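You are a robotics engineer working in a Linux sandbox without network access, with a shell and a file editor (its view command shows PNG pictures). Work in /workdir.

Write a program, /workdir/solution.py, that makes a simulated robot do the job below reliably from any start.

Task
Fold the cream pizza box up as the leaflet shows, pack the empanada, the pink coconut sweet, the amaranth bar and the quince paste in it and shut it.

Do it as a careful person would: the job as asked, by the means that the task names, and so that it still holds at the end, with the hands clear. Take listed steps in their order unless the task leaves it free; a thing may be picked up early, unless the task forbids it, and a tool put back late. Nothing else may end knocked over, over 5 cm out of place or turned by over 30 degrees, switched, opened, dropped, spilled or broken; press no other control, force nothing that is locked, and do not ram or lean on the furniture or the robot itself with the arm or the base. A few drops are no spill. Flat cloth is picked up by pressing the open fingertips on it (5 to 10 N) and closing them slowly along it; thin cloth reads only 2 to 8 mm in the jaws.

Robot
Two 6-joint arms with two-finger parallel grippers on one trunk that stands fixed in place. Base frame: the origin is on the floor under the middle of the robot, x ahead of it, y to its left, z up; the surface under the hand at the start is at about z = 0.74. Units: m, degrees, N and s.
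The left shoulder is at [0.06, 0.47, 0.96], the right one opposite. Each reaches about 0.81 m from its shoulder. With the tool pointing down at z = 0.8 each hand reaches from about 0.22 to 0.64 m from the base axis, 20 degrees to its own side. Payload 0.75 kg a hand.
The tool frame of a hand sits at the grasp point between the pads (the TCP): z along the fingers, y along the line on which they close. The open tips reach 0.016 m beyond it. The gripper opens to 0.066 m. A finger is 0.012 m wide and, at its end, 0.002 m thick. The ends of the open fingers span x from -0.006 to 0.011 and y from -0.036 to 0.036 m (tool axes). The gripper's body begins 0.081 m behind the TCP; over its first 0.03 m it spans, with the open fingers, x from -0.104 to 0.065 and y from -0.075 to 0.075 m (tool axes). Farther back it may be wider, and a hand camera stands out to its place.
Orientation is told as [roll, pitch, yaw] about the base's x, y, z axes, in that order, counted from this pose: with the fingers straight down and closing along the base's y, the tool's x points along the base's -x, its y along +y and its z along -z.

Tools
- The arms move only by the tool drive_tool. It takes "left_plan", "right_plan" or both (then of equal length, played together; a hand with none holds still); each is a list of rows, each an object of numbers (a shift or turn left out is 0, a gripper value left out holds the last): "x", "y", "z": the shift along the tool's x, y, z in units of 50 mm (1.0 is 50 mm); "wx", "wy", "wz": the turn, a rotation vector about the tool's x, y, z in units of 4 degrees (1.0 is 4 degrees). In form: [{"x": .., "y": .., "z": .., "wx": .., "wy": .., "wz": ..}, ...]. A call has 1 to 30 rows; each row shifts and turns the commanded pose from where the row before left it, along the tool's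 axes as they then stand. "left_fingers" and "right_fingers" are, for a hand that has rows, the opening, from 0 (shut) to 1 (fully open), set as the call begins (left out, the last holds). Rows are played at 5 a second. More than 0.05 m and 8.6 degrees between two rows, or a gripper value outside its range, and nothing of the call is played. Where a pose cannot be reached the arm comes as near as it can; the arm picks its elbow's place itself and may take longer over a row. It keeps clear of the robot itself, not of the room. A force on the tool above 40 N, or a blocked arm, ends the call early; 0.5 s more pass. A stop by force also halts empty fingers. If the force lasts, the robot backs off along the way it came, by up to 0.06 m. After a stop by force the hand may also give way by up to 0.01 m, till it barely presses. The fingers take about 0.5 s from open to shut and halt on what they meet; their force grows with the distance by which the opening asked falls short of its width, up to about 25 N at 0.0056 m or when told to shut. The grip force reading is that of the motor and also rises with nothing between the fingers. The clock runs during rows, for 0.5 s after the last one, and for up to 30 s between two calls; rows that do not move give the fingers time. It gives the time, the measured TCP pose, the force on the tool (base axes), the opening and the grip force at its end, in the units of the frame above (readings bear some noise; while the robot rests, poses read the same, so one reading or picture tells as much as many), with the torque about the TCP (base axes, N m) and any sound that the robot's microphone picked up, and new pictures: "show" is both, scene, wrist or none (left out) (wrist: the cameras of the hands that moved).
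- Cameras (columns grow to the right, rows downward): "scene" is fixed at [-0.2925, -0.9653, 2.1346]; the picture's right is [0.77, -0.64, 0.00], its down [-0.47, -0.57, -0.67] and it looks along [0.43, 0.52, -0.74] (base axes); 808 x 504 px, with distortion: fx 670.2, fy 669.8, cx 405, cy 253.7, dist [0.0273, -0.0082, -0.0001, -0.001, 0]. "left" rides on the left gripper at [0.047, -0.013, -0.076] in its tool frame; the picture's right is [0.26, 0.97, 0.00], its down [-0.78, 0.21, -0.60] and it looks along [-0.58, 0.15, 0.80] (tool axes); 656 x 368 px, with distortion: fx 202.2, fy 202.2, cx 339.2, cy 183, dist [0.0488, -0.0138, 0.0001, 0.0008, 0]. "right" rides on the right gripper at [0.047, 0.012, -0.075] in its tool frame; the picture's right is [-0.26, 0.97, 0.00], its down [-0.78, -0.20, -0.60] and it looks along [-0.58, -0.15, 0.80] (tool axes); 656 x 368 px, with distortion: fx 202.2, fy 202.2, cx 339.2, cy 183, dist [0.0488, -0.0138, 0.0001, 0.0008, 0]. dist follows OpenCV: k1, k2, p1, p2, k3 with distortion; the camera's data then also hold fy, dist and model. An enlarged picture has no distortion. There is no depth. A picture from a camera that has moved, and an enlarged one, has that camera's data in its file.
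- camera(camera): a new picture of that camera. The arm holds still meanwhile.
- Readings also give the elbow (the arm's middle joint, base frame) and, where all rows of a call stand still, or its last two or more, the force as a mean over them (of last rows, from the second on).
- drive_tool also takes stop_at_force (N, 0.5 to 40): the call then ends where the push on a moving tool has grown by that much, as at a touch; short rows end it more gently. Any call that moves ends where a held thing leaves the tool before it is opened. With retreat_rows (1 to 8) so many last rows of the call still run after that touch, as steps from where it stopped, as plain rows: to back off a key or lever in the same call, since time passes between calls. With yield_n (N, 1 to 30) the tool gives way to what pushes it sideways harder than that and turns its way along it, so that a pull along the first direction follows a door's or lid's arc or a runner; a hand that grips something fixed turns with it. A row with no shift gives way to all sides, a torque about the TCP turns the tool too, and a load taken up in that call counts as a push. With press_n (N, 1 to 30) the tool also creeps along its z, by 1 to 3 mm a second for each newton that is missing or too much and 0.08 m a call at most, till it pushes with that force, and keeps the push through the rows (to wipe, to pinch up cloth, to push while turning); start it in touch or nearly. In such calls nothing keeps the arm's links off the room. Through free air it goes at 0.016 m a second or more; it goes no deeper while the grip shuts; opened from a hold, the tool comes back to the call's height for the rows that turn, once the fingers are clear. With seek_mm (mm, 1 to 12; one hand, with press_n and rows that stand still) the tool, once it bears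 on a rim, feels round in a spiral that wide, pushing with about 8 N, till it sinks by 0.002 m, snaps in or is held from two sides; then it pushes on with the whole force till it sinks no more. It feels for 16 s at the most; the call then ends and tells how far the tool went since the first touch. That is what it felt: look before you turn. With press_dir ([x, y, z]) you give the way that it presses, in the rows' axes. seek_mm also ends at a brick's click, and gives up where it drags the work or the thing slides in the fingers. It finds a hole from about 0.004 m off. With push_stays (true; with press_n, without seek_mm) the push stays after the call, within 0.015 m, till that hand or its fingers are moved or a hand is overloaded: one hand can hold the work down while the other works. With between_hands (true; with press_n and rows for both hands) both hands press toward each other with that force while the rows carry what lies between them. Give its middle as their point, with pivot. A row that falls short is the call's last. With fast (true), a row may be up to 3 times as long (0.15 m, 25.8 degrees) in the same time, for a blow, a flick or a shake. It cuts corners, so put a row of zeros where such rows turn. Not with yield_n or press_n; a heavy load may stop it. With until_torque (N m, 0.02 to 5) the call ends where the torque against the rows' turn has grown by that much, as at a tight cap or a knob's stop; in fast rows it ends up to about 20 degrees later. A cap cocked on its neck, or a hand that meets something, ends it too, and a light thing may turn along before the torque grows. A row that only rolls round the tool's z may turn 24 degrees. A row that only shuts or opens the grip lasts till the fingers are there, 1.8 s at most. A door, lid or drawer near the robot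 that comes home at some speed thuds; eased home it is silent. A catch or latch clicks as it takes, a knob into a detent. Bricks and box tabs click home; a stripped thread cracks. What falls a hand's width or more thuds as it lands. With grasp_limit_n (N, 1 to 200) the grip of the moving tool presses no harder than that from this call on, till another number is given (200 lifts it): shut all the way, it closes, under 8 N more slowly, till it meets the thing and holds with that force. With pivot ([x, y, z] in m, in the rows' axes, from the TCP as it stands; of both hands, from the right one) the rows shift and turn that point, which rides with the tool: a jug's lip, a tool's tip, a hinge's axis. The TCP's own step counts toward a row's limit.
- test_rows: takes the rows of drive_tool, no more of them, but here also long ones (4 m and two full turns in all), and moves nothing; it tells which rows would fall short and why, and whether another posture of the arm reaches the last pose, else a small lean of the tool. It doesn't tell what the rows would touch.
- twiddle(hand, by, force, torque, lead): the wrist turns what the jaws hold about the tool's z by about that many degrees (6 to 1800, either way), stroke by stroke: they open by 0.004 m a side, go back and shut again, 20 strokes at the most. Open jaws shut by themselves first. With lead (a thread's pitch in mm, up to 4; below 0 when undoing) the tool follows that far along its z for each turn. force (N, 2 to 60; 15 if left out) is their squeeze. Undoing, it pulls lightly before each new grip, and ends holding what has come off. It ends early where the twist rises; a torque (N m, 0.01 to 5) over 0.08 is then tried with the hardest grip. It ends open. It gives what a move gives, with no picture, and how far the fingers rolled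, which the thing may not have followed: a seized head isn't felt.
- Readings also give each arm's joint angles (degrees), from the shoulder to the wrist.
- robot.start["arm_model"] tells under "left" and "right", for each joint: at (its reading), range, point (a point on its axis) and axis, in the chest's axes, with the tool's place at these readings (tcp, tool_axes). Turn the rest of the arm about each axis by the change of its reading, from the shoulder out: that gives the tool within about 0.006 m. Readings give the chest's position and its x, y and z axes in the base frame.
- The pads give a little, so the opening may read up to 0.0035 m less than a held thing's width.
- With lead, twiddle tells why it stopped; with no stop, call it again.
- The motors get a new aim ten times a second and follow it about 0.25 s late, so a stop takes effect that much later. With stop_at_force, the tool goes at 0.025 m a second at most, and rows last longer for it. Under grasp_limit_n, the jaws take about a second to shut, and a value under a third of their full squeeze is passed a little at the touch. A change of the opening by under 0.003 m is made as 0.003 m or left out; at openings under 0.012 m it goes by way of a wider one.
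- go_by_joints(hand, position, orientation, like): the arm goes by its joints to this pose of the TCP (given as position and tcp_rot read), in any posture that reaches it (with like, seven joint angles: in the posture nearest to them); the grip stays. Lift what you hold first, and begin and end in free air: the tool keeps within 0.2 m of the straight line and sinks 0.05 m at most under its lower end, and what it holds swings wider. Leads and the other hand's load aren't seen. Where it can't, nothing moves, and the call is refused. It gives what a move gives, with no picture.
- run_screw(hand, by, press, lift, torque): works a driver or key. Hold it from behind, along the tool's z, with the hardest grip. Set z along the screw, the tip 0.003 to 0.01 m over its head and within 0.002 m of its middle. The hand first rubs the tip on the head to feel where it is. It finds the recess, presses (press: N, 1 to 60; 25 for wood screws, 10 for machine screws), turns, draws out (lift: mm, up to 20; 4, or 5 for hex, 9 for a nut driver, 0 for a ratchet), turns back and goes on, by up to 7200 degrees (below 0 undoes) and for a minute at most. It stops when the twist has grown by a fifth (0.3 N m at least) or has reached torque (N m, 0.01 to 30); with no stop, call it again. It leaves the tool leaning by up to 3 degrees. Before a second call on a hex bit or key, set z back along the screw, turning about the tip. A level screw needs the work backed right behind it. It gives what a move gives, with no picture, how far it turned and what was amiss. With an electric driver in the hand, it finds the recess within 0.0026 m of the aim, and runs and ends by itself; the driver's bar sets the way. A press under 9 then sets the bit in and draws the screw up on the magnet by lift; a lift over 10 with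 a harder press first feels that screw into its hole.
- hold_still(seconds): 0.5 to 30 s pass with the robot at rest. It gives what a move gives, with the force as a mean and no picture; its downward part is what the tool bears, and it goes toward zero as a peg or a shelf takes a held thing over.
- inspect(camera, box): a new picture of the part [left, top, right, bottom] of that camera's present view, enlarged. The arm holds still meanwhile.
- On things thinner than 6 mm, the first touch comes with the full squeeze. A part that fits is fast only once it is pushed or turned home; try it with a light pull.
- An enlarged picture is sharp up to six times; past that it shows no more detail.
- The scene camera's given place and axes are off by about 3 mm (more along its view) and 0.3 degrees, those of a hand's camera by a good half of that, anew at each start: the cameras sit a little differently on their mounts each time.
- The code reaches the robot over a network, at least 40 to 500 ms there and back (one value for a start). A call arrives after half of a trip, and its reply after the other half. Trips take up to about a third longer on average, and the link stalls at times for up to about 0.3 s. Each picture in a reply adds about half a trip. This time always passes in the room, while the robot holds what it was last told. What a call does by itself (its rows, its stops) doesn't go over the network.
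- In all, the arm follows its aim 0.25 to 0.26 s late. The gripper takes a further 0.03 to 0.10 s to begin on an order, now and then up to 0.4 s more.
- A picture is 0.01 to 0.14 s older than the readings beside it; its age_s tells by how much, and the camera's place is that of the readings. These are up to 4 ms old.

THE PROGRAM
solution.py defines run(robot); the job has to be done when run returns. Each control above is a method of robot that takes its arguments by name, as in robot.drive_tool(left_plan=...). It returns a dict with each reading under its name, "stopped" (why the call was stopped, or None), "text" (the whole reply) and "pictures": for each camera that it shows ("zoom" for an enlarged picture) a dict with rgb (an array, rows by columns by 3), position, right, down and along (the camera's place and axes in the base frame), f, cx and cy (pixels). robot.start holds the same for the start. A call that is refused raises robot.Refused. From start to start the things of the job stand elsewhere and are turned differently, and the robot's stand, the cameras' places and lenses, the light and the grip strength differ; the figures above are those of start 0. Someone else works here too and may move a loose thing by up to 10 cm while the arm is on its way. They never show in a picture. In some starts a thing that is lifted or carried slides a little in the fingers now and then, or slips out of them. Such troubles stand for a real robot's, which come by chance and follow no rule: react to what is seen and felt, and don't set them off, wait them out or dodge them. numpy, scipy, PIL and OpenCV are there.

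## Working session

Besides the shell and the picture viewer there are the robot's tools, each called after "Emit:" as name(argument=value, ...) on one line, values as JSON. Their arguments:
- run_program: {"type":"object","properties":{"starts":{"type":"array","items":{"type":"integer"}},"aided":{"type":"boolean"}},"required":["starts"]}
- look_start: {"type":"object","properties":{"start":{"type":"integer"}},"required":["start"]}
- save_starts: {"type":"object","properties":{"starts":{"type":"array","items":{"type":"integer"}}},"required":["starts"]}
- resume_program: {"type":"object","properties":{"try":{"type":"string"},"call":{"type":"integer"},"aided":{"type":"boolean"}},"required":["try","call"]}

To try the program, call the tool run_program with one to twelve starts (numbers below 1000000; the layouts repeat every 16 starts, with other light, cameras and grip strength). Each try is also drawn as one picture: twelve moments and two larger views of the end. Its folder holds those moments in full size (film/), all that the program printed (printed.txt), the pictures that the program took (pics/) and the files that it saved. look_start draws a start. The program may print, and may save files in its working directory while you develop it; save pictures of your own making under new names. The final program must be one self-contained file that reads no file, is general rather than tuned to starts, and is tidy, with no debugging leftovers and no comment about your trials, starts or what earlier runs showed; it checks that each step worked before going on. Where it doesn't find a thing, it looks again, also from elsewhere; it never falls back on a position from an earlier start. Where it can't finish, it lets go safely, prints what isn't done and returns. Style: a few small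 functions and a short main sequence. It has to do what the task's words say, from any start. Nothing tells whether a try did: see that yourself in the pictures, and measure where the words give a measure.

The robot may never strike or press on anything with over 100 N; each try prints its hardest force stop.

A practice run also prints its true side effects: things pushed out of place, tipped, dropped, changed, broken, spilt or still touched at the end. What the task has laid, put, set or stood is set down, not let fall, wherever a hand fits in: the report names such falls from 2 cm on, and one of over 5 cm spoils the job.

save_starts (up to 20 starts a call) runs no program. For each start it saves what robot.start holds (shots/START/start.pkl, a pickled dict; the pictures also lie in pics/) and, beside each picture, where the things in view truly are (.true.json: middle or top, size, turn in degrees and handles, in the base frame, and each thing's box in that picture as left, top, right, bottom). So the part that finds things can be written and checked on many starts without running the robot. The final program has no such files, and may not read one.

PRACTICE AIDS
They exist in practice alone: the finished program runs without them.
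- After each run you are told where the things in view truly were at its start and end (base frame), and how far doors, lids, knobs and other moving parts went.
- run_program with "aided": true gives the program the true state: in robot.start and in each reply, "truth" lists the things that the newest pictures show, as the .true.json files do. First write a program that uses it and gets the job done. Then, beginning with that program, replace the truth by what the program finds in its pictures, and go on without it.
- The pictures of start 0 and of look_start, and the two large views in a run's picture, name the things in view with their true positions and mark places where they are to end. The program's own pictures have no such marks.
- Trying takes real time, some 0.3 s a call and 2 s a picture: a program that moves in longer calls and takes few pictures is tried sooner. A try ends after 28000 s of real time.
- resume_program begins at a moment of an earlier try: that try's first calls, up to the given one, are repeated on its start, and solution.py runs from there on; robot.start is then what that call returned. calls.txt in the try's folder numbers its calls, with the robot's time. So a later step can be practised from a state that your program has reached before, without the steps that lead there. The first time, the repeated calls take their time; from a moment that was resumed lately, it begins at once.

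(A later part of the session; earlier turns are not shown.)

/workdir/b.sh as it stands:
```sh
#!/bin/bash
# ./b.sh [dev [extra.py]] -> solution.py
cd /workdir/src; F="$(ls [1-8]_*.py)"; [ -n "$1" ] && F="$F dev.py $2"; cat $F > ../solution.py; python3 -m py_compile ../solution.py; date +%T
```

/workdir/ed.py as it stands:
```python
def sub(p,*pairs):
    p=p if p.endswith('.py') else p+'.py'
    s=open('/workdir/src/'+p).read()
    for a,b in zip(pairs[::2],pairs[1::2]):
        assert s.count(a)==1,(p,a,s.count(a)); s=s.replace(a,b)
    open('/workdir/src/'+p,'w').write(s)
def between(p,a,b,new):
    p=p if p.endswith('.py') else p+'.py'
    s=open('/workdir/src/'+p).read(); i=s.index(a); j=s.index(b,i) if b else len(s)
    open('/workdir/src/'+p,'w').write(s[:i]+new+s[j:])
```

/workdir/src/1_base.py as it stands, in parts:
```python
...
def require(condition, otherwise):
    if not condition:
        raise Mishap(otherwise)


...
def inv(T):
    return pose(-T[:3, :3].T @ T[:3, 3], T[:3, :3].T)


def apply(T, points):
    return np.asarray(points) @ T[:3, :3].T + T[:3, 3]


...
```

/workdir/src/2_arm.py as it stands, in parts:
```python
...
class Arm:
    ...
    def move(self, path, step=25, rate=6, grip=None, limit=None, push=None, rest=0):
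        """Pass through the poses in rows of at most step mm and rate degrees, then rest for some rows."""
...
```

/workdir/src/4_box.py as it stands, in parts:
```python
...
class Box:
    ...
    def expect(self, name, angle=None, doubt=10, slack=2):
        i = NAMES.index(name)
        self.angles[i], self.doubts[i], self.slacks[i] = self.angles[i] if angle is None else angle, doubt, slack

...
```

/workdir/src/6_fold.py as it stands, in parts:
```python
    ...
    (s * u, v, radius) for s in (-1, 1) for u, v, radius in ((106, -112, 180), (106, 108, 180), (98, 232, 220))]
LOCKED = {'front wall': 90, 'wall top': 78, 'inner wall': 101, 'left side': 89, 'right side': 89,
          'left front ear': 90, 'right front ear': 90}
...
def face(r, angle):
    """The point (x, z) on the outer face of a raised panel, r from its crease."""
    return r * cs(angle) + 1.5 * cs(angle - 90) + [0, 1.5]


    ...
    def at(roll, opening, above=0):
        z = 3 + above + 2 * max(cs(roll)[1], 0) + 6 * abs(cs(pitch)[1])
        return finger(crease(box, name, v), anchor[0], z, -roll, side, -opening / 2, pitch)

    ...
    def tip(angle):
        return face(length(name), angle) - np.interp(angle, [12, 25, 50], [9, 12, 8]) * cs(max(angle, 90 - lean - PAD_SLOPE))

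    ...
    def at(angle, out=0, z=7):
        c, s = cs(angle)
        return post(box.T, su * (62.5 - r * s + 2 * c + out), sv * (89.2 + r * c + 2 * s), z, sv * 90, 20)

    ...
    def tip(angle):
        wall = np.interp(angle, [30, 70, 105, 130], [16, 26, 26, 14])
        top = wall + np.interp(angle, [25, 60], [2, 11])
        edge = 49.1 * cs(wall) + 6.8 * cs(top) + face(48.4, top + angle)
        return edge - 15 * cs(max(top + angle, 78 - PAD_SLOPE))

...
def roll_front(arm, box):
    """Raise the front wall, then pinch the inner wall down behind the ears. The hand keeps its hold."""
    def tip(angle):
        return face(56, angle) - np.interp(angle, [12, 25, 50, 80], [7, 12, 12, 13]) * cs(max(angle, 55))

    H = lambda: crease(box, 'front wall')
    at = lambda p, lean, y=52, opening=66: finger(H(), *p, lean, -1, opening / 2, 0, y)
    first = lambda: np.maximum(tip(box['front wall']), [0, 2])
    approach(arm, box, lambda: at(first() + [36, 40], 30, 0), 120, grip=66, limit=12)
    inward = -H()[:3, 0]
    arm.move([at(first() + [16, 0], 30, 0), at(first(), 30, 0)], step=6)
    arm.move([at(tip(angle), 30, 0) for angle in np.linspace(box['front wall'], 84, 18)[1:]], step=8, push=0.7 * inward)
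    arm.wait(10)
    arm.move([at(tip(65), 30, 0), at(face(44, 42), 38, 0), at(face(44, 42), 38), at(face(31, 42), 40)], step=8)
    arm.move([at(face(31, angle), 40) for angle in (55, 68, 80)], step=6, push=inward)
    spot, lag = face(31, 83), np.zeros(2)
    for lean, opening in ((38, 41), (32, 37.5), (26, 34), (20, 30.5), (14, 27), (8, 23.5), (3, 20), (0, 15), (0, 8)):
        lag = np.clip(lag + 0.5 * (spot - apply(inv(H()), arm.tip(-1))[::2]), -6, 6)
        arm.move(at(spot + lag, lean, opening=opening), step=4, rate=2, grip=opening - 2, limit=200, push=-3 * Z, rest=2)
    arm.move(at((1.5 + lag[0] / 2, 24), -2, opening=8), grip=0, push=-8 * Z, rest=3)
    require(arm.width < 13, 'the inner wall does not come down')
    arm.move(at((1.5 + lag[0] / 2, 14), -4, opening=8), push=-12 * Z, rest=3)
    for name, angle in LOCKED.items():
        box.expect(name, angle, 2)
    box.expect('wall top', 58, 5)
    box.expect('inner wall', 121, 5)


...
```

```bash
cd /workdir && for s in 0 3; do echo "== $s"; grep -E "roll_front|press_front" runs/063_start$s/trace.txt | head -34 | cut -c1-170; done
```

```text
== 0
 663.9 roll_front:699 r16 +[-5,-115,122.8] -[-6,-172,89.6] w66.0 g0 F[-10,-8,4] |F|13/23  
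 666.0 roll_front:702 r2 +[-1,-117,75.7] -[-1,-174,42.9] w66.0 g0 F[4,2,4] |F|6/23  
 668.8 roll_front:977 r11 +[-3,-83,34.4] -[-3,-140,1.4] w66.0 g0 F[-10,-8,4] |F|14/23  
 672.8 roll_front:978 r17 +[-0,-35,78.6] -[-1,-92,45.4] w66.0 g0 F[-10,-12,-1] |F|16/23 FW86 SL79 FL89 SR78 FR89 
 683.4 roll_front:979 rW +[1,-32,80.2] -[0,-89,46.6] w66.0 g0 F[-5,-6,-0] |F|8/23 FW89 
 686.8 roll_front:980 r14 +[50,-60,63.0] -[50,-111,20.8] w66.0 g0 F[-11,-8,4] |F|14/23 FW51 FL79 FR78 
 688.6 roll_front:981 r6 +[51,-41,77.7] -[51,-91,34.8] w66.0 g0 F[-13,-12,0] |F|17/23 FW86 SL78 FL88 SR77 FR88 
 690.2 roll_front:985 r5 +[53,-61,61.3] -[52,-92,36.7] w39.3 g0 F[5,2,5] |F|7/23 IW87 
 691.8 roll_front:985 r5 +[53,-60,58.1] -[53,-90,38.7] w35.7 g1 F[-12,-10,6] |F|17/23 FW88 IW90 FL92 FR92 
 693.4 roll_front:985 r5 +[53,-60,56.3] -[53,-89,41.4] w32.6 g2 F[-14,-10,8] |F|19/23 IW92 SL79 SR79 FR93 
 695.2 roll_front:985 r5 +[53,-62,54.5] -[53,-90,43.4] w30.3 g4 F[-14,-10,10] |F|20/23 IW97 FR91 
 696.8 roll_front:985 r5 +[53,-64,50.5] -[53,-90,43.0] w27.4 g5 F[-11,-9,9] |F|17/23 IW106 SL81 FL89 SR81 FR89 
 698.5 roll_front:985 r5 +[53,-69,46.2] -[53,-89,42.9] w19.7 g20 F[-6,-6,-0] |F|9/5 FW90 IW117 SL83 SR83 stopped in row 4 (right hand): the held 
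 699.3 roll_front:985 lJ +[-13,46,4.9] -[11,46,5.0] w23.8 g0 F[4,-2,17] |F|18/7 IW119 
 700.6 roll_front:985 rJ +[53,-69,44.8] -[52,-91,41.1] w21.9 g1 F[-7,-4,9] |F|12/19  
 701.4 roll_front:985 r1 +[53,-69,44.3] -[53,-91,40.7] w21.9 g2 F[-11,-9,8] |F|16/20  
 703.0 roll_front:985 r5 +[53,-70,43.8] -[52,-89,42.1] w19.4 g5 F[-11,-9,8] |F|16/19 IW121 SL84 SR84 
 704.9 roll_front:985 r4 +[53,-72,42.4] -[53,-89,41.7] w16.8 g15 F[-6,-2,9] |F|11/19 IW124 
 706.1 roll_front:985 r3 +[52,-75,42.7] -[52,-88,42.2] w13.9 g25 F[17,24,9] |F|31/19 IW127 SL86 SR86 
 707.5 roll_front:986 r4 +[52,-75,42.1] -[52,-88,42.2] w13.3 g24 F[-9,-8,19] |F|23/18  
 747.9 roll_front:699 r18 +[-3,-97,123.5] -[-3,-154,90.5] w65.6 g0 F[-11,-8,1] |F|14/20  
 749.4 roll_front:702 r1 +[-3,-97,108.7] -[-3,-154,76.0] w65.6 g0 F[3,2,4] |F|6/21  
 752.2 roll_front:977 r11 +[-2,-61,66.0] -[-2,-118,33.2] w65.6 g0 F[-10,-9,2] |F|14/19  
 756.2 roll_front:978 r17 +[1,-33,84.8] -[1,-90,51.0] w66.0 g1 F[-11,-13,1] |F|17/21 FW87 SL80 FL89 SR81 
 766.8 roll_front:979 rW +[1,-32,84.9] -[1,-88,51.0] w66.0 g1 F[-6,-8,3] |F|10/20 FW90 
 770.2 roll_front:980 r14 +[50,-61,63.1] -[50,-112,21.2] w65.6 g0 F[-11,-9,5] |F|15/20 FW51 FL79 
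 772.0 roll_front:981 r6 +[52,-42,79.6] -[51,-92,36.6] w66.0 g1 F[-12,-12,2] |F|17/21 FW85 IW85 SL78 FL91 SR79 
 773.8 roll_front:985 r6 +[52,-64,60.9] -[51,-95,36.5] w39.1 g0 F[4,1,5] |F|6/21 FW80 WT9 FL87 
 775.4 roll_front:985 r5 +[51,-63,56.8] -[51,-92,37.5] w35.4 g0 F[-12,-11,5] |F|17/20 FW86 IW89 SL79 FL92 
 777.0 roll_front:985 r5 +[52,-61,55.3] -[51,-91,40.1] w33.3 g2 F[-12,-10,8] |F|18/20 FW87 IW90 FL95 SR80 
 778.6 roll_front:985 r5 +[52,-63,54.5] -[51,-92,43.2] w30.6 g6 F[-12,-10,10] |F|18/22 FW86 WT7 IW95 SL81 FL92 
 780.2 roll_front:985 r5 +[52,-67,49.0] -[51,-92,42.0] w25.7 g3 F[-11,-8,9] |F|16/19 WT10 IW106 SL83 FL89 SR83 
 781.7 roll_front:985 r5 +[51,-70,43.8] -[51,-90,39.8] w20.6 g0 F[-8,-7,1] |F|10/6 FW90 WT13 IW120 SL85 SR85 stopped in row 3 (right hand): the held 
 782.6 roll_front:985 lJ +[-14,41,5.3] -[10,41,5.2] w24.1 g0 F[-0,-1,17] |F|17/1  
== 3
 690.6 roll_front:699 r16 +[-2,-117,120.8] -[-2,-174,87.5] w66.0 g0 F[-7,-7,3] |F|11/18  
 693.0 roll_front:702 r2 +[-3,-117,74.7] -[-3,-174,41.4] w66.0 g0 F[2,2,4] |F|5/19  
 696.0 roll_front:977 r11 +[2,-83,35.1] -[2,-140,1.9] w66.0 g0 F[-8,-10,8] |F|15/19  
 700.1 roll_front:978 r17 +[2,-35,77.0] -[2,-92,43.7] w66.0 g0 F[-10,-10,1] |F|14/20 FW87 SL80 FL89 SR79 FR89 
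 710.7 roll_front:979 rW +[2,-33,78.4] -[3,-90,44.9] w66.0 g0 F[-4,-6,-0] |F|7/20 FW89 
 714.2 roll_front:980 r14 +[53,-60,63.8] -[53,-111,21.4] w66.0 g0 F[-9,-7,5] |F|12/20 FW51 FL79 FR79 
 716.1 roll_front:981 r6 +[55,-41,79.2] -[55,-91,36.1] w66.0 g0 F[-10,-9,0] |F|14/20 FW88 SL78 FL89 SR77 FR89 
 718.0 roll_front:985 r6 +[54,-62,60.6] -[53,-93,36.0] w39.3 g1 F[-1,-1,5] |F|5/19 FW86 IW88 
 719.7 roll_front:985 r5 +[54,-61,58.2] -[53,-90,39.0] w34.7 g2 F[2,1,1] |F|2/4 FW89 IW91 FL92 FR92 stopped in row 4 (right hand): the held 
 720.6 roll_front:985 lJ +[-13,43,5.4] -[11,42,5.4] w23.8 g0 F[1,0,20] |F|20/3 SR78 
 721.5 roll_front:985 rJ +[54,-62,57.6] -[53,-91,38.8] w34.3 g1 F[-10,-11,7] |F|16/22 IW93 FL90 FR90 
 722.4 roll_front:985 r1 +[54,-62,57.3] -[53,-91,38.6] w34.3 g1 F[-9,-7,5] |F|12/23  
 724.2 roll_front:985 r5 +[54,-62,55.6] -[53,-90,41.0] w31.7 g4 F[-11,-9,9] |F|17/21 IW96 SL79 
 725.9 roll_front:985 r5 +[54,-64,53.3] -[54,-91,42.5] w29.7 g4 F[-10,-8,9] |F|16/21 FW87 IW102 FL89 SR80 FR89 
 727.9 roll_front:985 r5 +[53,-66,47.2] -[53,-90,40.5] w24.8 g1 F[2,1,2] |F|3/5 FW90 IW114 SL82 SR82 box382,20,2 stopped in row 5 (right hand): the held 
 728.9 roll_front:985 lJ +[-13,42,5.5] -[11,42,5.6] w24.1 g0 F[2,-2,19] |F|19/2  
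 729.8 roll_front:985 rJ +[53,-66,46.9] -[53,-90,40.1] w25.1 g2 F[-0,1,6] |F|6/21  
 732.1 roll_front:985 r5 +[52,-68,43.8] -[52,-90,40.1] w22.4 g6 F[1,0,0] |F|1/4 IW118 SL84 SR84 stopped in row 5 (right hand): the held 
 733.0 roll_front:985 lJ +[-13,42,5.4] -[11,41,5.5] w23.8 g0 F[0,0,18] |F|18/2  
 733.9 roll_front:985 rJ +[52,-68,43.7] -[51,-90,40.0] w22.1 g6 F[-4,-3,8] |F|9/19  
 735.6 roll_front:985 r5 +[52,-71,42.4] -[51,-90,40.7] w19.1 g11 F[-9,-8,7] |F|14/19 IW122 
 737.6 roll_front:985 r4 +[51,-74,41.1] -[51,-89,40.6] w15.2 g17 F[-8,-6,5] |F|12/19 IW126 SL86 SR86 
 739.0 roll_front:985 r3 +[52,-76,41.2] -[52,-89,40.7] w12.9 g33 F[15,22,6] |F|27/19  
 740.5 roll_front:986 r4 +[52,-77,40.5] -[52,-89,40.7] w11.6 g33 F[-12,-14,17] |F|25/18  
 741.7 roll_front:988 r4 +[52,-78,40.1] -[52,-89,40.5] w10.6 g33 F[6,7,4] |F|9/5 IW125 SL87 SR87 stopped in row 3 (right hand): the force
 823.4 roll_front:699 r16 +[-1,-96,122.6] -[-1,-153,89.7] w66.0 g0 F[-8,-8,3] |F|12/19  
 825.4 roll_front:702 r1 +[-1,-96,107.8] -[-1,-153,74.9] w66.0 g0 F[2,1,5] |F|6/19  
 828.3 roll_front:977 r11 +[-0,-61,67.4] -[-0,-118,34.4] w66.0 g0 F[-9,-9,3] |F|13/19  
 832.4 roll_front:978 r17 +[3,-33,85.2] -[3,-90,51.4] w66.0 g0 F[-12,-12,2] |F|17/20 FW88 WT23 IW84 SL82 FL89 SR82 
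 843.1 roll_front:979 rW +[2,-32,85.4] -[3,-88,51.5] w66.0 g0 F[-6,-6,3] |F|9/24 FW90 FL92 
 846.6 roll_front:980 r14 +[43,-66,64.3] -[40,-117,22.0] w66.0 g0 F[-10,-8,5] |F|13/22 FW40 FL79 box386,22,4 
 848.5 roll_front:981 r6 +[45,-47,78.6] -[41,-97,35.7] w66.0 g0 F[-10,-10,0] |F|14/23 FW79 WT22 IW80 SL80 FL87 SR80 
 850.4 roll_front:985 r6 +[44,-68,60.3] -[42,-99,36.2] w38.9 g0 F[0,-1,4] |F|4/21 FW76 FL86 
 852.0 roll_front:985 r5 +[44,-66,56.3] -[43,-95,37.2] w35.3 g0 F[-11,-10,5] |F|16/22 FW81 IW81 FL92 
```

```bash
cd /workdir && ls runs/061_start9/ && grep -n -A32 "^def roll_front" runs/061_start9/solution.py 2>/dev/null | tail -18
```

```text
calls.txt
data
film
film.png
log.txt
pics
printed.txt
solution.py
960-    spot, lag = face(31, 83), np.zeros(2)
961-    for lean, squeeze in ((38, 6), (32, 7), (26, 7), (20, 8), (14, 9), (8, 10), (3, 12), (-2, 12)):
962-        lag = np.clip(lag + 0.5 * (spot - apply(inv(H()), arm.tip(-1))[::2]), -6, 6)
963-        arm.move(at(spot + lag, lean, opening=min(arm.width - 4, 42)), step=4, rate=2, grip=0, limit=squeeze, push=-3 * Z, rest=2)
964-    for lean, z, squeeze in ((0, 24, 12), (0, 18, 12), (0, 16, 200), (-4, 14, 200)):
965-        arm.move(at((1.5 + lag[0] / 2, z), lean, opening=arm.width), grip=0, limit=squeeze, push=-12 * Z, rest=3)
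966-    for name, angle in LOCKED.items():
967-        box.expect(name, angle, 2)
968-    box.expect('wall top', 58, 5)
969-    box.expect('inner wall', 121, 5)
970-
971-
972-def press_front(left, right, box):
973-    """Press on the wall top until the tabs click into their slots, while the right hand pinches the wall."""
974-    at = lambda z, u=-66, v=-82: post(box.T, u, v, z, 155, 34, 55)
975-    left.move(up(left.goal, 70))
976-    approach(left, box, lambda: at(75, -70, 20), 90, grip=0, limit=200)
977-    left.move(at(62), step=15)
```

```bash
cd /workdir && grep -E "roll_front|press_front" runs/063_start15/trace.txt | cut -c1-160 | awk '!/ lJ | rJ /' | tail -62
```

```text
 710.3 roll_front:985 r5 +[53,-68,61.4] -[53,-106,31.0] w49.2 g25 F[-2,-7,6] |F|9/22 FW59 WT-8 IW111 FL81 FR82 box384,30,3 
 712.0 roll_front:985 r5 +[53,-62,58.9] -[53,-103,32.8] w49.0 g25 F[-10,-15,6] |F|19/21 FW64 FL89 FR87 
 713.7 roll_front:985 r5 +[53,-57,56.0] -[53,-101,34.3] w48.8 g24 F[-10,-12,5] |F|16/22 FW69 SL80 FL96 FR94 
 715.9 roll_front:985 r5 +[53,-59,49.2] -[53,-103,33.2] w46.2 g24 F[-10,-14,6] |F|18/21 FW67 WT-6 IW120 SL86 FL92 SR86 FR91 
 717.6 roll_front:985 r5 +[53,-59,44.5] -[52,-103,32.9] w45.9 g24 F[-9,-11,4] |F|15/21 WT-2 SL90 SR90 
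 719.3 roll_front:985 r5 +[52,-56,41.3] -[52,-101,34.1] w45.9 g24 F[-9,-9,2] |F|12/21 FW72 SL91 FL96 SR91 FR96 
 721.0 roll_front:985 r5 +[52,-54,37.8] -[52,-101,34.4] w46.4 g25 F[-10,-12,2] |F|15/21 FW74 WT1 FL98 FR97 
 722.5 roll_front:985 r4 +[52,-55,35.5] -[52,-102,34.3] w46.8 g25 F[-11,-11,4] |F|16/20 FR89 box383,29,2 
 723.8 roll_front:985 r3 +[53,-54,35.6] -[52,-101,34.3] w46.6 g25 F[17,22,4] |F|28/19 SR90 
 725.3 roll_front:986 r4 +[52,-55,32.0] -[52,-102,32.6] w46.5 g25 F[-10,-10,9] |F|16/19  
 783.5 roll_front:699 r16 +[0,-98,122.6] -[0,-155,89.8] w65.8 g0 F[-6,-6,2] |F|9/20  
 785.3 roll_front:702 r1 +[-1,-99,102.6] -[-0,-156,69.8] w65.8 g0 F[2,2,4] |F|5/19  
 788.2 roll_front:977 r11 +[-2,-65,61.2] -[-2,-122,28.5] w65.8 g0 F[-9,-8,3] |F|12/19  
 792.4 roll_front:978 r17 +[4,-36,84.6] -[4,-93,50.8] w66.0 g0 F[-9,-12,2] |F|15/19 FW85 SL82 FL89 SR82 
 803.0 roll_front:979 rW +[4,-34,84.7] -[4,-91,50.9] w66.0 g1 F[-4,-7,3] |F|9/18 FW87 
 806.5 roll_front:980 r14 +[52,-63,62.4] -[52,-113,20.2] w65.8 g0 F[-8,-7,4] |F|11/17 FW50 FL80 
 808.4 roll_front:981 r6 +[53,-42,78.0] -[53,-92,35.1] w66.0 g0 F[-13,-11,2] |F|17/19 FW85 SL80 FL88 SR80 
 810.1 roll_front:985 r5 +[53,-64,59.8] -[52,-94,35.4] w39.1 g0 F[2,1,5] |F|6/18 FW82 IW94 box386,26,2 
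 811.7 roll_front:985 r5 +[53,-62,55.7] -[53,-92,36.5] w35.5 g1 F[-13,-9,6] |F|17/18 FW85 IW99 FL92 
 813.4 roll_front:985 r5 +[53,-62,54.2] -[53,-91,39.0] w33.3 g4 F[-11,-8,7] |F|15/18 FW86 IW101 SL81 FL94 
 815.6 roll_front:985 r5 +[53,-65,48.0] -[53,-91,37.5] w28.6 g1 F[9,6,1] |F|11/3 WT3 IW113 SL84 FL89 SR84 stopped in row 5 (right hand): the held 
 819.7 roll_front:985 r5 +[53,-66,42.1] -[52,-89,35.8] w23.8 g2 F[-10,-7,4] |F|13/21 WT5 IW124 
 821.2 roll_front:985 r5 +[53,-70,39.8] -[53,-88,36.3] w18.6 g17 F[9,8,6] |F|13/2 FW90 WT12 IW128 SL86 SR86 stopped in row 3 (right hand): the held 
 824.8 roll_front:985 r2 +[52,-68,40.2] -[52,-89,36.6] w21.7 g0 F[6,5,2] |F|8/2  stopped in row 2 (right hand): the held 
 828.3 roll_front:985 r5 +[52,-69,38.5] -[52,-89,36.9] w19.2 g6 F[-10,-6,4] |F|13/19 WT9 IW131 
 829.8 roll_front:985 r4 +[52,-71,37.5] -[52,-88,36.9] w16.8 g14 F[-10,-7,3] |F|13/19 WT16 SL87 SR87 
 831.0 roll_front:985 r3 +[52,-74,37.5] -[52,-88,37.1] w14.3 g25 F[14,23,4] |F|27/17 WT24 IW129 box384,24,0 
 832.5 roll_front:986 r4 +[52,-76,36.1] -[52,-88,36.3] w12.6 g23 F[-16,-16,16] |F|28/17 WT34 IW127 
 833.8 roll_front:988 r4 +[52,-76,34.3] -[52,-88,35.0] w11.7 g20 F[11,11,5] |F|16/3 WT42 IW125 stopped in row 3 (right hand): the force
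 896.1 roll_front:699 r16 +[0,-96,123.1] -[0,-153,90.1] w66.0 g0 F[-7,-7,2] |F|10/21  
 898.0 roll_front:702 r1 +[-1,-96,107.8] -[-1,-153,75.0] w66.0 g0 F[3,2,5] |F|6/21  
 900.9 roll_front:977 r11 +[-0,-62,66.9] -[-0,-120,34.2] w66.0 g0 F[-10,-8,3] |F|13/20  
 905.0 roll_front:978 r17 +[5,-35,84.7] -[5,-92,51.0] w66.0 g0 F[-9,-12,2] |F|15/21 FW85 WT24 IW86 SL83 FL89 SR83 
 915.6 roll_front:979 rW +[5,-33,84.9] -[5,-90,51.2] w66.0 g0 F[-5,-6,2] |F|8/21 FW88 
 919.3 roll_front:980 r14 +[54,-61,64.1] -[54,-112,21.7] w66.0 g0 F[-5,-4,4] |F|7/20 FW48 FL81 
 921.2 roll_front:981 r6 +[55,-43,78.6] -[55,-93,35.7] w66.0 g0 F[-10,-10,-0] |F|14/20 FW83 IW83 SL82 FL88 SR82 
 923.1 roll_front:985 r6 +[54,-65,59.3] -[53,-96,35.1] w39.1 g1 F[3,-0,3] |F|4/20 FW79 IW82 box383,28,2 
 924.7 roll_front:985 r5 +[54,-64,54.2] -[53,-94,35.3] w35.2 g1 F[-10,-9,5] |F|15/20 FW81 IW83 FL91 
 926.5 roll_front:985 r5 +[53,-65,48.5] -[53,-93,34.2] w31.6 g0 F[7,7,-0] |F|10/3 FW85 IW94 SL84 FL89 SR84 stopped in row 4 (right hand): the held 
 929.2 roll_front:985 r1 +[53,-65,48.3] -[53,-93,34.0] w31.6 g0 F[-8,-6,3] |F|11/19  
 930.9 roll_front:985 r5 +[53,-66,46.2] -[52,-92,36.3] w27.4 g1 F[-8,-6,5] |F|11/21 IW98 
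 932.8 roll_front:985 r5 +[53,-67,43.7] -[53,-91,37.2] w24.8 g1 F[4,5,2] |F|7/3 FW87 IW105 SL85 SR85 stopped in row 5 (right hand): the held 
 936.5 roll_front:985 r5 +[52,-71,38.8] -[51,-91,35.4] w20.3 g1 F[5,6,1] |F|8/2 FW90 WT29 IW118 SL86 SR86 stopped in row 4 (right hand): the held 
 939.2 roll_front:985 r1 +[51,-72,37.9] -[50,-92,34.7] w20.7 g2 F[-10,-8,4] |F|14/18 WT30 IW120 
 940.9 roll_front:985 r5 +[51,-73,36.7] -[51,-91,35.3] w18.4 g3 F[-10,-9,4] |F|14/19 WT34 IW121 
 942.4 roll_front:985 r4 +[51,-75,35.8] -[51,-88,35.4] w13.8 g5 F[-2,2,4] |F|4/17 WT37 IW123 box383,26,1 
 943.6 roll_front:985 r3 +[51,-78,34.5] -[51,-88,34.2] w10.6 g17 F[14,21,2] |F|25/18 WT46 SL87 FL90 SR87 box381,25,0 
 945.1 roll_front:986 r4 +[51,-80,33.0] -[51,-88,33.2] w8.3 g24 F[-19,-17,14] |F|29/19 FW91 WT56 
 946.6 roll_front:988 r4 +[51,-80,32.0] -[52,-89,32.4] w8.3 g24 F[-21,-20,25] |F|38/19 WT59 IW120 
 947.9 press_front:998 l3 +[-12,41,75.4] -[12,41,75.4] w23.8 g0 F[-2,1,-6] |F|7/34  box382,26,1 
 948.8 press_front:699 l1 +[-12,41,77.1] -[12,41,77.1] w23.8 g0 F[-0,1,-7] |F|7/33  
 951.8 press_front:699 l11 +[-72,20,78.2] -[-72,20,78.2] w0.0 g19 F[5,-11,-6] |F|14/32  
 953.9 press_front:702 l1 +[-71,18,80.1] -[-71,18,80.1] w0.0 g19 F[-3,7,-2] |F|8/30  
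 956.0 press_front:1000 l7 +[-67,-80,64.5] -[-67,-80,64.5] w0.0 g20 F[-4,13,2] |F|14/31  
 957.4 press_front:1001 l3 +[-66,-83,55.6] -[-66,-83,55.6] w0.0 g19 F[1,-4,5] |F|6/29  
 958.6 press_front:1004 l3 +[-66,-83,55.1] -[-66,-83,55.1] w0.0 g20 F[-1,-2,13] |F|13/28  
 960.1 press_front:1006 r3 +[52,-80,18.7] -[52,-89,19.2] w9.2 g9 F[-1,3,12] |F|13/13 WT61 IW119 
 961.4 press_front:1004 l3 +[-67,-82,54.3] -[-67,-82,54.3] w0.0 g20 F[4,0,19] |F|19/11 WT70 IW110 SL88 SR88 
 962.7 press_front:1004 l3 +[-67,-81,53.3] -[-67,-81,53.3] w0.0 g19 F[5,-7,25] |F|27/10 WT80 IW101 
 965.6 press_front:1007 l11 +[-70,17,83.0] -[-70,17,83.0] w0.0 g20 F[4,-12,-4] |F|14/11  box384,26,0 
 966.9 press_front:1009 r3 +[50,-66,10.5] -[51,-106,13.5] w40.2 g0 F[-12,-14,1] |F|18/13 FW90 WT78 
 968.1 press_front:1010 r3 +[51,-79,75.7] -[52,-120,78.5] w40.2 g0 F[15,16,-3] |F|22/11  
```

```bash
cd /workdir && for s in 15 6 7 11 12 14; do echo "== $s"; grep -E "roll_front" runs/063_start$s/trace.txt | awk '!/ lJ | rJ | r1 /' | awk '/:699/{n++} n==1' | tail -n +4 | sed -E 's/roll_front//; s/stopped in row.*/STOP/; s/ \|F\|[0-9]+\// H/' | cut -c8-140 | head -$([ $s = 15 ] && echo 6 || echo 14); done
```

```text
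== 15
:978 r17 +[0,-37,78.8] -[0,-94,45.5] w66.0 g0 F[-9,-11,-1] H20 FW83 IW73 SL79 FL88 SR81 FR88 
:979 rW +[1,-35,80.2] -[1,-92,46.7] w66.0 g0 F[-4,-6,1] H20 FW86 
:980 r14 +[52,-63,62.6] -[52,-114,20.5] w66.0 g0 F[-9,-7,4] H21 FW49 FL78 FR80 
:981 r6 +[52,-45,76.4] -[52,-96,33.6] w66.0 g0 F[-8,-9,-0] H21 FW78 SL78 FL86 SR79 FR87 
:985 r5 +[53,-68,61.4] -[53,-106,31.0] w49.2 g25 F[-2,-7,6] H22 FW59 WT-8 IW111 FL81 FR82 box384,30,3 
:985 r5 +[53,-62,58.9] -[53,-103,32.8] w49.0 g25 F[-10,-15,6] H21 FW64 FL89 FR87 
== 6
:978 r17 +[1,-37,78.1] -[1,-94,45.2] w66.0 g0 F[-9,-11,-1] H21 FW85 SL81 FL89 SR78 FR88 
:979 rW +[2,-33,80.4] -[2,-90,47.2] w66.0 g0 F[-5,-6,1] H22 FW89 FR89 
:980 r14 +[51,-62,62.2] -[51,-113,20.1] w65.8 g0 F[-10,-7,5] H21 FW51 FL80 FR78 
:981 r6 +[53,-43,76.9] -[53,-93,34.2] w66.0 g0 F[-12,-12,0] H20 FW84 IW86 SL80 FL88 SR76 FR88 
:985 r5 +[52,-63,60.3] -[52,-94,35.9] w39.3 g0 F[3,2,3] H20 IW91 SR78 box379,19,2 
:985 r5 +[52,-62,57.0] -[52,-92,37.5] w35.9 g2 F[-11,-9,5] H21 FW86 IW95 SR79 FR91 
:985 r5 +[52,-61,54.2] -[52,-91,38.9] w33.5 g5 F[-9,-8,7] H21 FW88 IW98 FL91 SR80 FR94 
:985 r5 +[52,-63,52.3] -[52,-91,41.0] w30.6 g6 F[-9,-8,8] H21 IW104 SL81 FL89 SR81 FR92 
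:985 r5 +[52,-66,47.7] -[52,-91,40.6] w26.0 g4 F[-9,-6,6] H22 IW112 SL82 SR82 FR89 
:985 r5 +[52,-70,44.4] -[51,-89,40.8] w19.0 g19 F[-5,-5,-0] H4 FW90 IW121 SL84 SR84 STOP
:985 r2 +[52,-69,42.1] -[51,-91,38.3] w22.3 g2 F[-8,-6,6] H18  
:985 r5 +[51,-70,41.0] -[51,-90,39.2] w19.6 g6 F[-8,-6,6] H18 SL85 SR85 
:985 r4 +[51,-72,40.0] -[51,-89,39.5] w16.8 g15 F[-9,-6,6] H17 IW128 
:985 r3 +[51,-75,40.4] -[51,-89,39.8] w14.5 g26 F[14,23,6] H17  box377,17,1 
== 7
:978 r17 +[3,-36,77.7] -[3,-93,44.4] w66.0 g0 F[-9,-10,-1] H21 FW85 SL80 FL88 SR80 FR88 
:979 rW +[3,-35,78.6] -[3,-92,45.3] w66.0 g0 F[-3,-6,0] H20 FW87 
:980 r14 +[52,-63,60.1] -[52,-113,17.8] w66.0 g0 F[-7,-6,5] H20 FW50 FL78 FR80 
:981 r6 +[53,-43,75.1] -[53,-93,32.4] w66.0 g0 F[-10,-10,2] H20 FW83 SL78 FL88 SR79 FR88 
:985 r5 +[53,-62,59.6] -[53,-93,35.2] w39.0 g0 F[-0,-1,5] H20 IW93 box386,25,1 
:985 r5 +[54,-63,56.2] -[53,-92,37.1] w35.1 g3 F[1,0,0] H4 FW86 IW98 SL80 FL90 FR90 STOP
:985 r5 +[53,-63,54.2] -[52,-92,39.5] w32.2 g5 F[-0,1,-0] H5 WT0 IW102 FL91 SR80 FR91 STOP
:985 r5 +[53,-65,48.4] -[52,-92,38.1] w28.3 g0 F[-6,-4,-0] H4 FW87 WT3 IW112 SL83 FL89 SR83 FR89 STOP
:985 r5 +[53,-66,45.8] -[52,-91,38.8] w26.0 g4 F[-8,-5,6] H19 IW118 
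:985 r5 +[53,-69,43.8] -[52,-89,39.0] w20.8 g3 F[-0,-1,0] H5 FW90 WT4 IW125 SL85 SR85 STOP
:985 r3 +[53,-70,43.2] -[52,-90,39.7] w20.5 g3 F[-8,-7,6] H18 WT6 
:985 r5 +[53,-70,42.5] -[52,-89,40.8] w19.0 g5 F[-7,-6,6] H18 WT9 
:985 r4 +[53,-72,41.4] -[52,-89,40.8] w16.4 g16 F[-7,-5,6] H18 WT14 IW128 
:985 r3 +[52,-74,41.1] -[52,-88,40.6] w14.3 g32 F[15,21,6] H16 WT19 SL86 SR86 box384,23,-0 
== 11
:978 r17 +[1,-35,78.6] -[1,-92,45.2] w66.0 g0 F[-11,-12,0] H22 FW87 WT2 SL80 FL89 SR81 FR89 
:979 rW +[2,-32,79.8] -[2,-89,46.2] w66.0 g1 F[-6,-7,0] H21 FW90 
:980 r14 +[51,-61,62.3] -[51,-111,20.1] w66.0 g0 F[-10,-8,5] H21 FW51 IW72 FL80 FR80 
:981 r6 +[52,-42,76.5] -[52,-92,33.5] w66.0 g0 F[-11,-10,-1] H21 FW86 SL79 FL88 SR80 FR89 
:985 r5 +[53,-63,60.2] -[52,-93,35.8] w39.1 g0 F[3,2,3] H20 FW84 IW90 box381,14,1 
:985 r5 +[53,-61,55.7] -[52,-91,36.6] w35.2 g0 F[-11,-10,5] H19 FW88 WT3 IW94 FL93 
:985 r5 +[53,-61,53.3] -[52,-89,38.4] w32.5 g4 F[-11,-9,8] H20 IW98 SL80 
:985 r5 +[53,-62,49.4] -[52,-89,38.4] w29.3 g4 F[-11,-6,7] H20 FW90 IW106 SL82 
:985 r5 +[53,-64,46.1] -[52,-89,38.9] w26.0 g5 F[-11,-7,7] H21 WT7 IW111 FL90 SR82 
:985 r5 +[53,-67,43.8] -[52,-89,39.8] w22.9 g8 F[-8,-6,8] H20 WT9 IW116 SR83 
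:985 r5 +[52,-68,42.0] -[52,-89,40.2] w20.7 g11 F[-8,-7,7] H21 WT13 IW119 SL84 
:985 r4 +[53,-71,41.1] -[52,-89,40.4] w18.4 g23 F[-8,-7,6] H19 WT15 IW122 SR85 
:985 r3 +[52,-73,41.2] -[53,-88,40.6] w15.0 g30 F[15,22,8] H18 WT18 IW127 SL86 FR90 box379,12,0 
:986 r4 +[53,-74,40.5] -[53,-88,40.6] w13.7 g30 F[-16,-15,19] H19 WT23 SR86 
== 12
:978 r17 +[-1,-36,76.9] -[-1,-93,43.9] w66.0 g0 F[-8,-11,-2] H22 FW85 SL79 FL88 SR82 FR88 
:979 rW +[-1,-34,78.5] -[-1,-91,45.3] w66.0 g0 F[-2,-5,-1] H20 FW88 
:980 r14 +[51,-62,63.5] -[51,-112,21.0] w66.0 g0 F[-9,-7,5] H20 FW50 FL78 FR80 
:981 r6 +[51,-42,78.0] -[51,-93,35.0] w66.0 g0 F[-10,-10,0] H20 FW84 SL77 FL88 SR80 FR88 
:985 r5 +[52,-62,61.1] -[51,-93,36.6] w39.1 g0 F[1,-0,3] H20 IW89 
:985 r5 +[52,-62,57.4] -[51,-92,38.1] w35.5 g1 F[-11,-10,7] H20 FW86 IW93 SL79 FL90 box375,16,0 
:985 r5 +[52,-62,54.3] -[51,-90,39.4] w32.4 g4 F[-10,-10,9] H19 FW88 IW98 SL80 FL93 
:985 r5 +[52,-62,52.1] -[51,-90,40.8] w30.2 g4 F[-8,-8,8] H20 IW102 SL81 
:985 r5 +[50,-65,44.1] -[50,-90,37.2] w25.2 g1 F[3,3,2] H5 FW90 IW118 SL84 FL90 SR84 FR90 STOP
:985 r5 +[50,-70,41.6] -[49,-89,38.4] w19.2 g18 F[4,3,4] H5 IW123 STOP
:985 r5 +[49,-72,38.6] -[49,-88,37.2] w16.1 g22 F[7,6,4] H4 SL86 SR86 STOP
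:985 r4 +[49,-73,36.6] -[49,-89,36.1] w15.6 g14 F[-10,-6,4] H18  
:985 r3 +[49,-75,36.5] -[49,-88,36.2] w13.2 g25 F[12,22,6] H17  box373,14,-1 
:986 r4 +[49,-77,34.7] -[49,-88,35.0] w11.3 g25 F[-15,-16,16] H18 IW126 SL88 SR88 
== 14
:978 r17 +[1,-34,76.7] -[1,-91,43.3] w66.1 g0 F[-8,-10,-0] H21 FW87 SL81 FL89 SR81 FR89 
:979 rW +[1,-32,77.6] -[1,-89,44.1] w66.1 g0 F[-3,-6,0] H20 FW90 
:980 r14 +[51,-59,63.6] -[51,-110,21.1] w66.1 g0 F[-8,-7,6] H21 FW51 FL80 FR80 
:981 r6 +[53,-40,78.6] -[52,-90,35.4] w66.1 g0 F[-10,-10,1] H21 FW88 SL79 FL89 SR80 FR89 
:985 r6 +[52,-63,59.3] -[51,-94,34.9] w39.1 g0 F[2,0,4] H21 FW82 IW93 FL88 FR88 box381,22,1 
:985 r5 +[52,-63,55.7] -[51,-91,37.0] w34.2 g1 F[-10,-9,6] H22 FW86 IW96 FL91 
:985 r5 +[52,-61,53.5] -[51,-90,38.6] w32.3 g4 F[-11,-9,8] H21 FW88 IW99 SL81 FL93 FR91 
:985 r5 +[52,-63,50.5] -[51,-90,38.6] w29.6 g0 F[6,5,1] H5 WT5 IW105 FL89 SR81 FR89 STOP
:985 r2 +[51,-65,49.5] -[50,-93,38.5] w30.0 g2 F[-8,-6,5] H20 IW108 SL82 
:985 r5 +[51,-66,48.3] -[50,-91,41.2] w25.8 g4 F[-8,-4,6] H20 IW110 
:985 r5 +[51,-70,44.5] -[50,-89,41.3] w18.6 g23 F[-6,-7,-1] H5 FW90 WT10 IW120 SL84 SR84 STOP
:985 r5 +[50,-70,43.1] -[50,-89,41.4] w19.0 g3 F[-8,-5,7] H19 WT10 IW124 SL85 SR85 
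:985 r4 +[50,-72,42.1] -[50,-88,41.4] w16.0 g15 F[-7,-4,7] H18 WT14 IW127 
:985 r3 +[50,-74,41.8] -[50,-88,41.3] w13.7 g33 F[16,22,8] H17 WT19 SL86 SR86 box379,20,0 
```

```bash
cd /workdir
cat > tmp/e.py <<'EOF'
from ed import *
between('6_fold', "    arm.move([at(tip(65), 30, 0), at(face(44, 42), 38, 0)", "    for name, angle in LOCKED.items():\n        box.expect(name, angle, 2)", '''    arm.move([at(tip(65), 30, 0), at(face(43, 42), 40, 0), at(face(43, 42), 40)], step=8)
    arm.move([at(face(42, angle), 42) for angle in (55, 68, 78, 85)], step=6, push=inward)
    lag = np.zeros(2)
    for lean, opening, r, force in ROLL:
        spot = face(r, 86)
        arm.move(at(spot + lag, lean, opening=opening), step=4, rate=3, grip=opening - 1, limit=200, push=-force * Z, rest=1)
        lag = np.clip(lag + 0.5 * (spot - apply(inv(H()), arm.tip(-1))[::2]), -6, 6)
    arm.move(at((1.5 + lag[0] / 2, 22), 0, opening=8), grip=0, push=-8 * Z, rest=3)
    require(arm.width < 12, 'the inner wall does not come down')
    arm.move(at((1.5 + lag[0] / 2, 14), -4, opening=8), grip=0, limit=12, push=-10 * Z, rest=3)
''')
sub('6_fold', "LOCKED = {", '''# Rolling the front wall over: the hand's lean and opening, the outer tip's height on the wall, and the downward push.
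ROLL = [(44, 52, 42, 0), (32, 44, 42, 2), (21, 40, 42, 4), (14, 37, 37, 7), (10, 34, 32, 10), (7, 30, 28, 12),
        (4, 25, 25, 12), (2, 20, 23, 12), (0, 15, 22, 12)]
LOCKED = {''')
EOF
cat ed.py; PYTHONPATH=. python3 tmp/e.py && sed -n '/^def roll_front/,/^def press_front/p' src/6_fold.py && python3 dry.py 2>&1 | grep -E "roll|press" ; cat at.sh; grep -n "MARK" runs/063_start15/log.txt | head -4
```

```text
def sub(p,*pairs):
    p=p if p.endswith('.py') else p+'.py'
    s=open('/workdir/src/'+p).read()
    for a,b in zip(pairs[::2],pairs[1::2]):
        assert s.count(a)==1,(p,a,s.count(a)); s=s.replace(a,b)
    open('/workdir/src/'+p,'w').write(s)
def between(p,a,b,new):
    p=p if p.endswith('.py') else p+'.py'
    s=open('/workdir/src/'+p).read(); i=s.index(a); j=s.index(b,i) if b else len(s)
    open('/workdir/src/'+p,'w').write(s[:i]+new+s[j:])
def roll_front(arm, box):
    """Raise the front wall, then pinch the inner wall down behind the ears. The hand keeps its hold."""
    def tip(angle):
        return face(56, angle) - np.interp(angle, [12, 25, 50, 80], [7, 12, 12, 13]) * cs(max(angle, 55))

    H = lambda: crease(box, 'front wall')
    at = lambda p, lean, y=52, opening=66: finger(H(), *p, lean, -1, opening / 2, 0, y)
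    first = lambda: np.maximum(tip(box['front wall']), [0, 2])
    approach(arm, box, lambda: at(first() + [36, 40], 30, 0), 120, grip=66, limit=12)
    inward = -H()[:3, 0]
    arm.move([at(first() + [16, 0], 30, 0), at(first(), 30, 0)], step=6)
    arm.move([at(tip(angle), 30, 0) for angle in np.linspace(box['front wall'], 84, 18)[1:]], step=8, push=0.7 * inward)
    arm.wait(10)
    arm.move([at(tip(65), 30, 0), at(face(43, 42), 40, 0), at(face(43, 42), 40)], step=8)
    arm.move([at(face(42, angle), 42) for angle in (55, 68, 78, 85)], step=6, push=inward)
    lag = np.zeros(2)
    for lean, opening, r, force in ROLL:
        spot = face(r, 86)
        arm.move(at(spot + lag, lean, opening=opening), step=4, rate=3, grip=opening - 1, limit=200, push=-force * Z, rest=1)
        lag = np.clip(lag + 0.5 * (spot - apply(inv(H()), arm.tip(-1))[::2]), -6, 6)
    arm.move(at((1.5 + lag[0] / 2, 22), 0, opening=8), grip=0, push=-8 * Z, rest=3)
    require(arm.width < 12, 'the inner wall does not come down')
    arm.move(at((1.5 + lag[0] / 2, 14), -4, opening=8), grip=0, limit=12, push=-10 * Z, rest=3)
    for name, angle in LOCKED.items():
        box.expect(name, angle, 2)
    box.expect('wall top', 58, 5)
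    box.expect('inner wall', 121, 5)


def press_front(left, right, box):
roll_front:277<fold_front:65 apart=29
roll_front:279<fold_front:65 apart=30
roll_front:281<fold_front:65 r -reach=-566; apart=24
press_front:291<fold_front:66 apart=27
press_front:294<fold_front:66 l platf=19
press_front:302<fold_front:66 r -reach=-566
#!/bin/bash
cd /workdir; for D in $(ls -td runs/*/); do t=$(grep "^MARK $1 " $D/log.txt 2>/dev/null | tail -1 | cut -d' ' -f3); if [ -n "$t" ]; then echo $(basename $D) $(awk -v t=$t '$4=="hold_still" && ($2-t)^2<0.02 {print $1}' $D/calls.txt); break; fi; done
4:MARK calibrate_left 155.1 [400. 125.] 3  34:38
6:MARK calibrate_right 206.1 [400. 125.] 3  35:33
23:MARK fold_sides 422.1 [400. 124.] 4 SL78 FL-9 BL78 SR75 FR-12 BR79 41:01
36:MARK fold_front_ears 647.4 [378.  53.] 2 FW7 IW71 SL84 FL78 BL66 SR84 FR80 BR67 46:59
```

```bash
cd /workdir && sed -i "s/^RESCUE, RESCUE_FOOD, STOP, MISHAPS = .*/RESCUE, RESCUE_FOOD, STOP, MISHAPS = False, False, 'fold_front', 0/" src/dev.py && ./b.sh dev && awk '$4=="hold_still" && ($2-647.4)^2<0.02' runs/063_start15/calls.txt; ls tmp/marks | grep ^647
```

```text
22:20:44
363 647.4 s hold_still
647.4_0.3702.pkl
```

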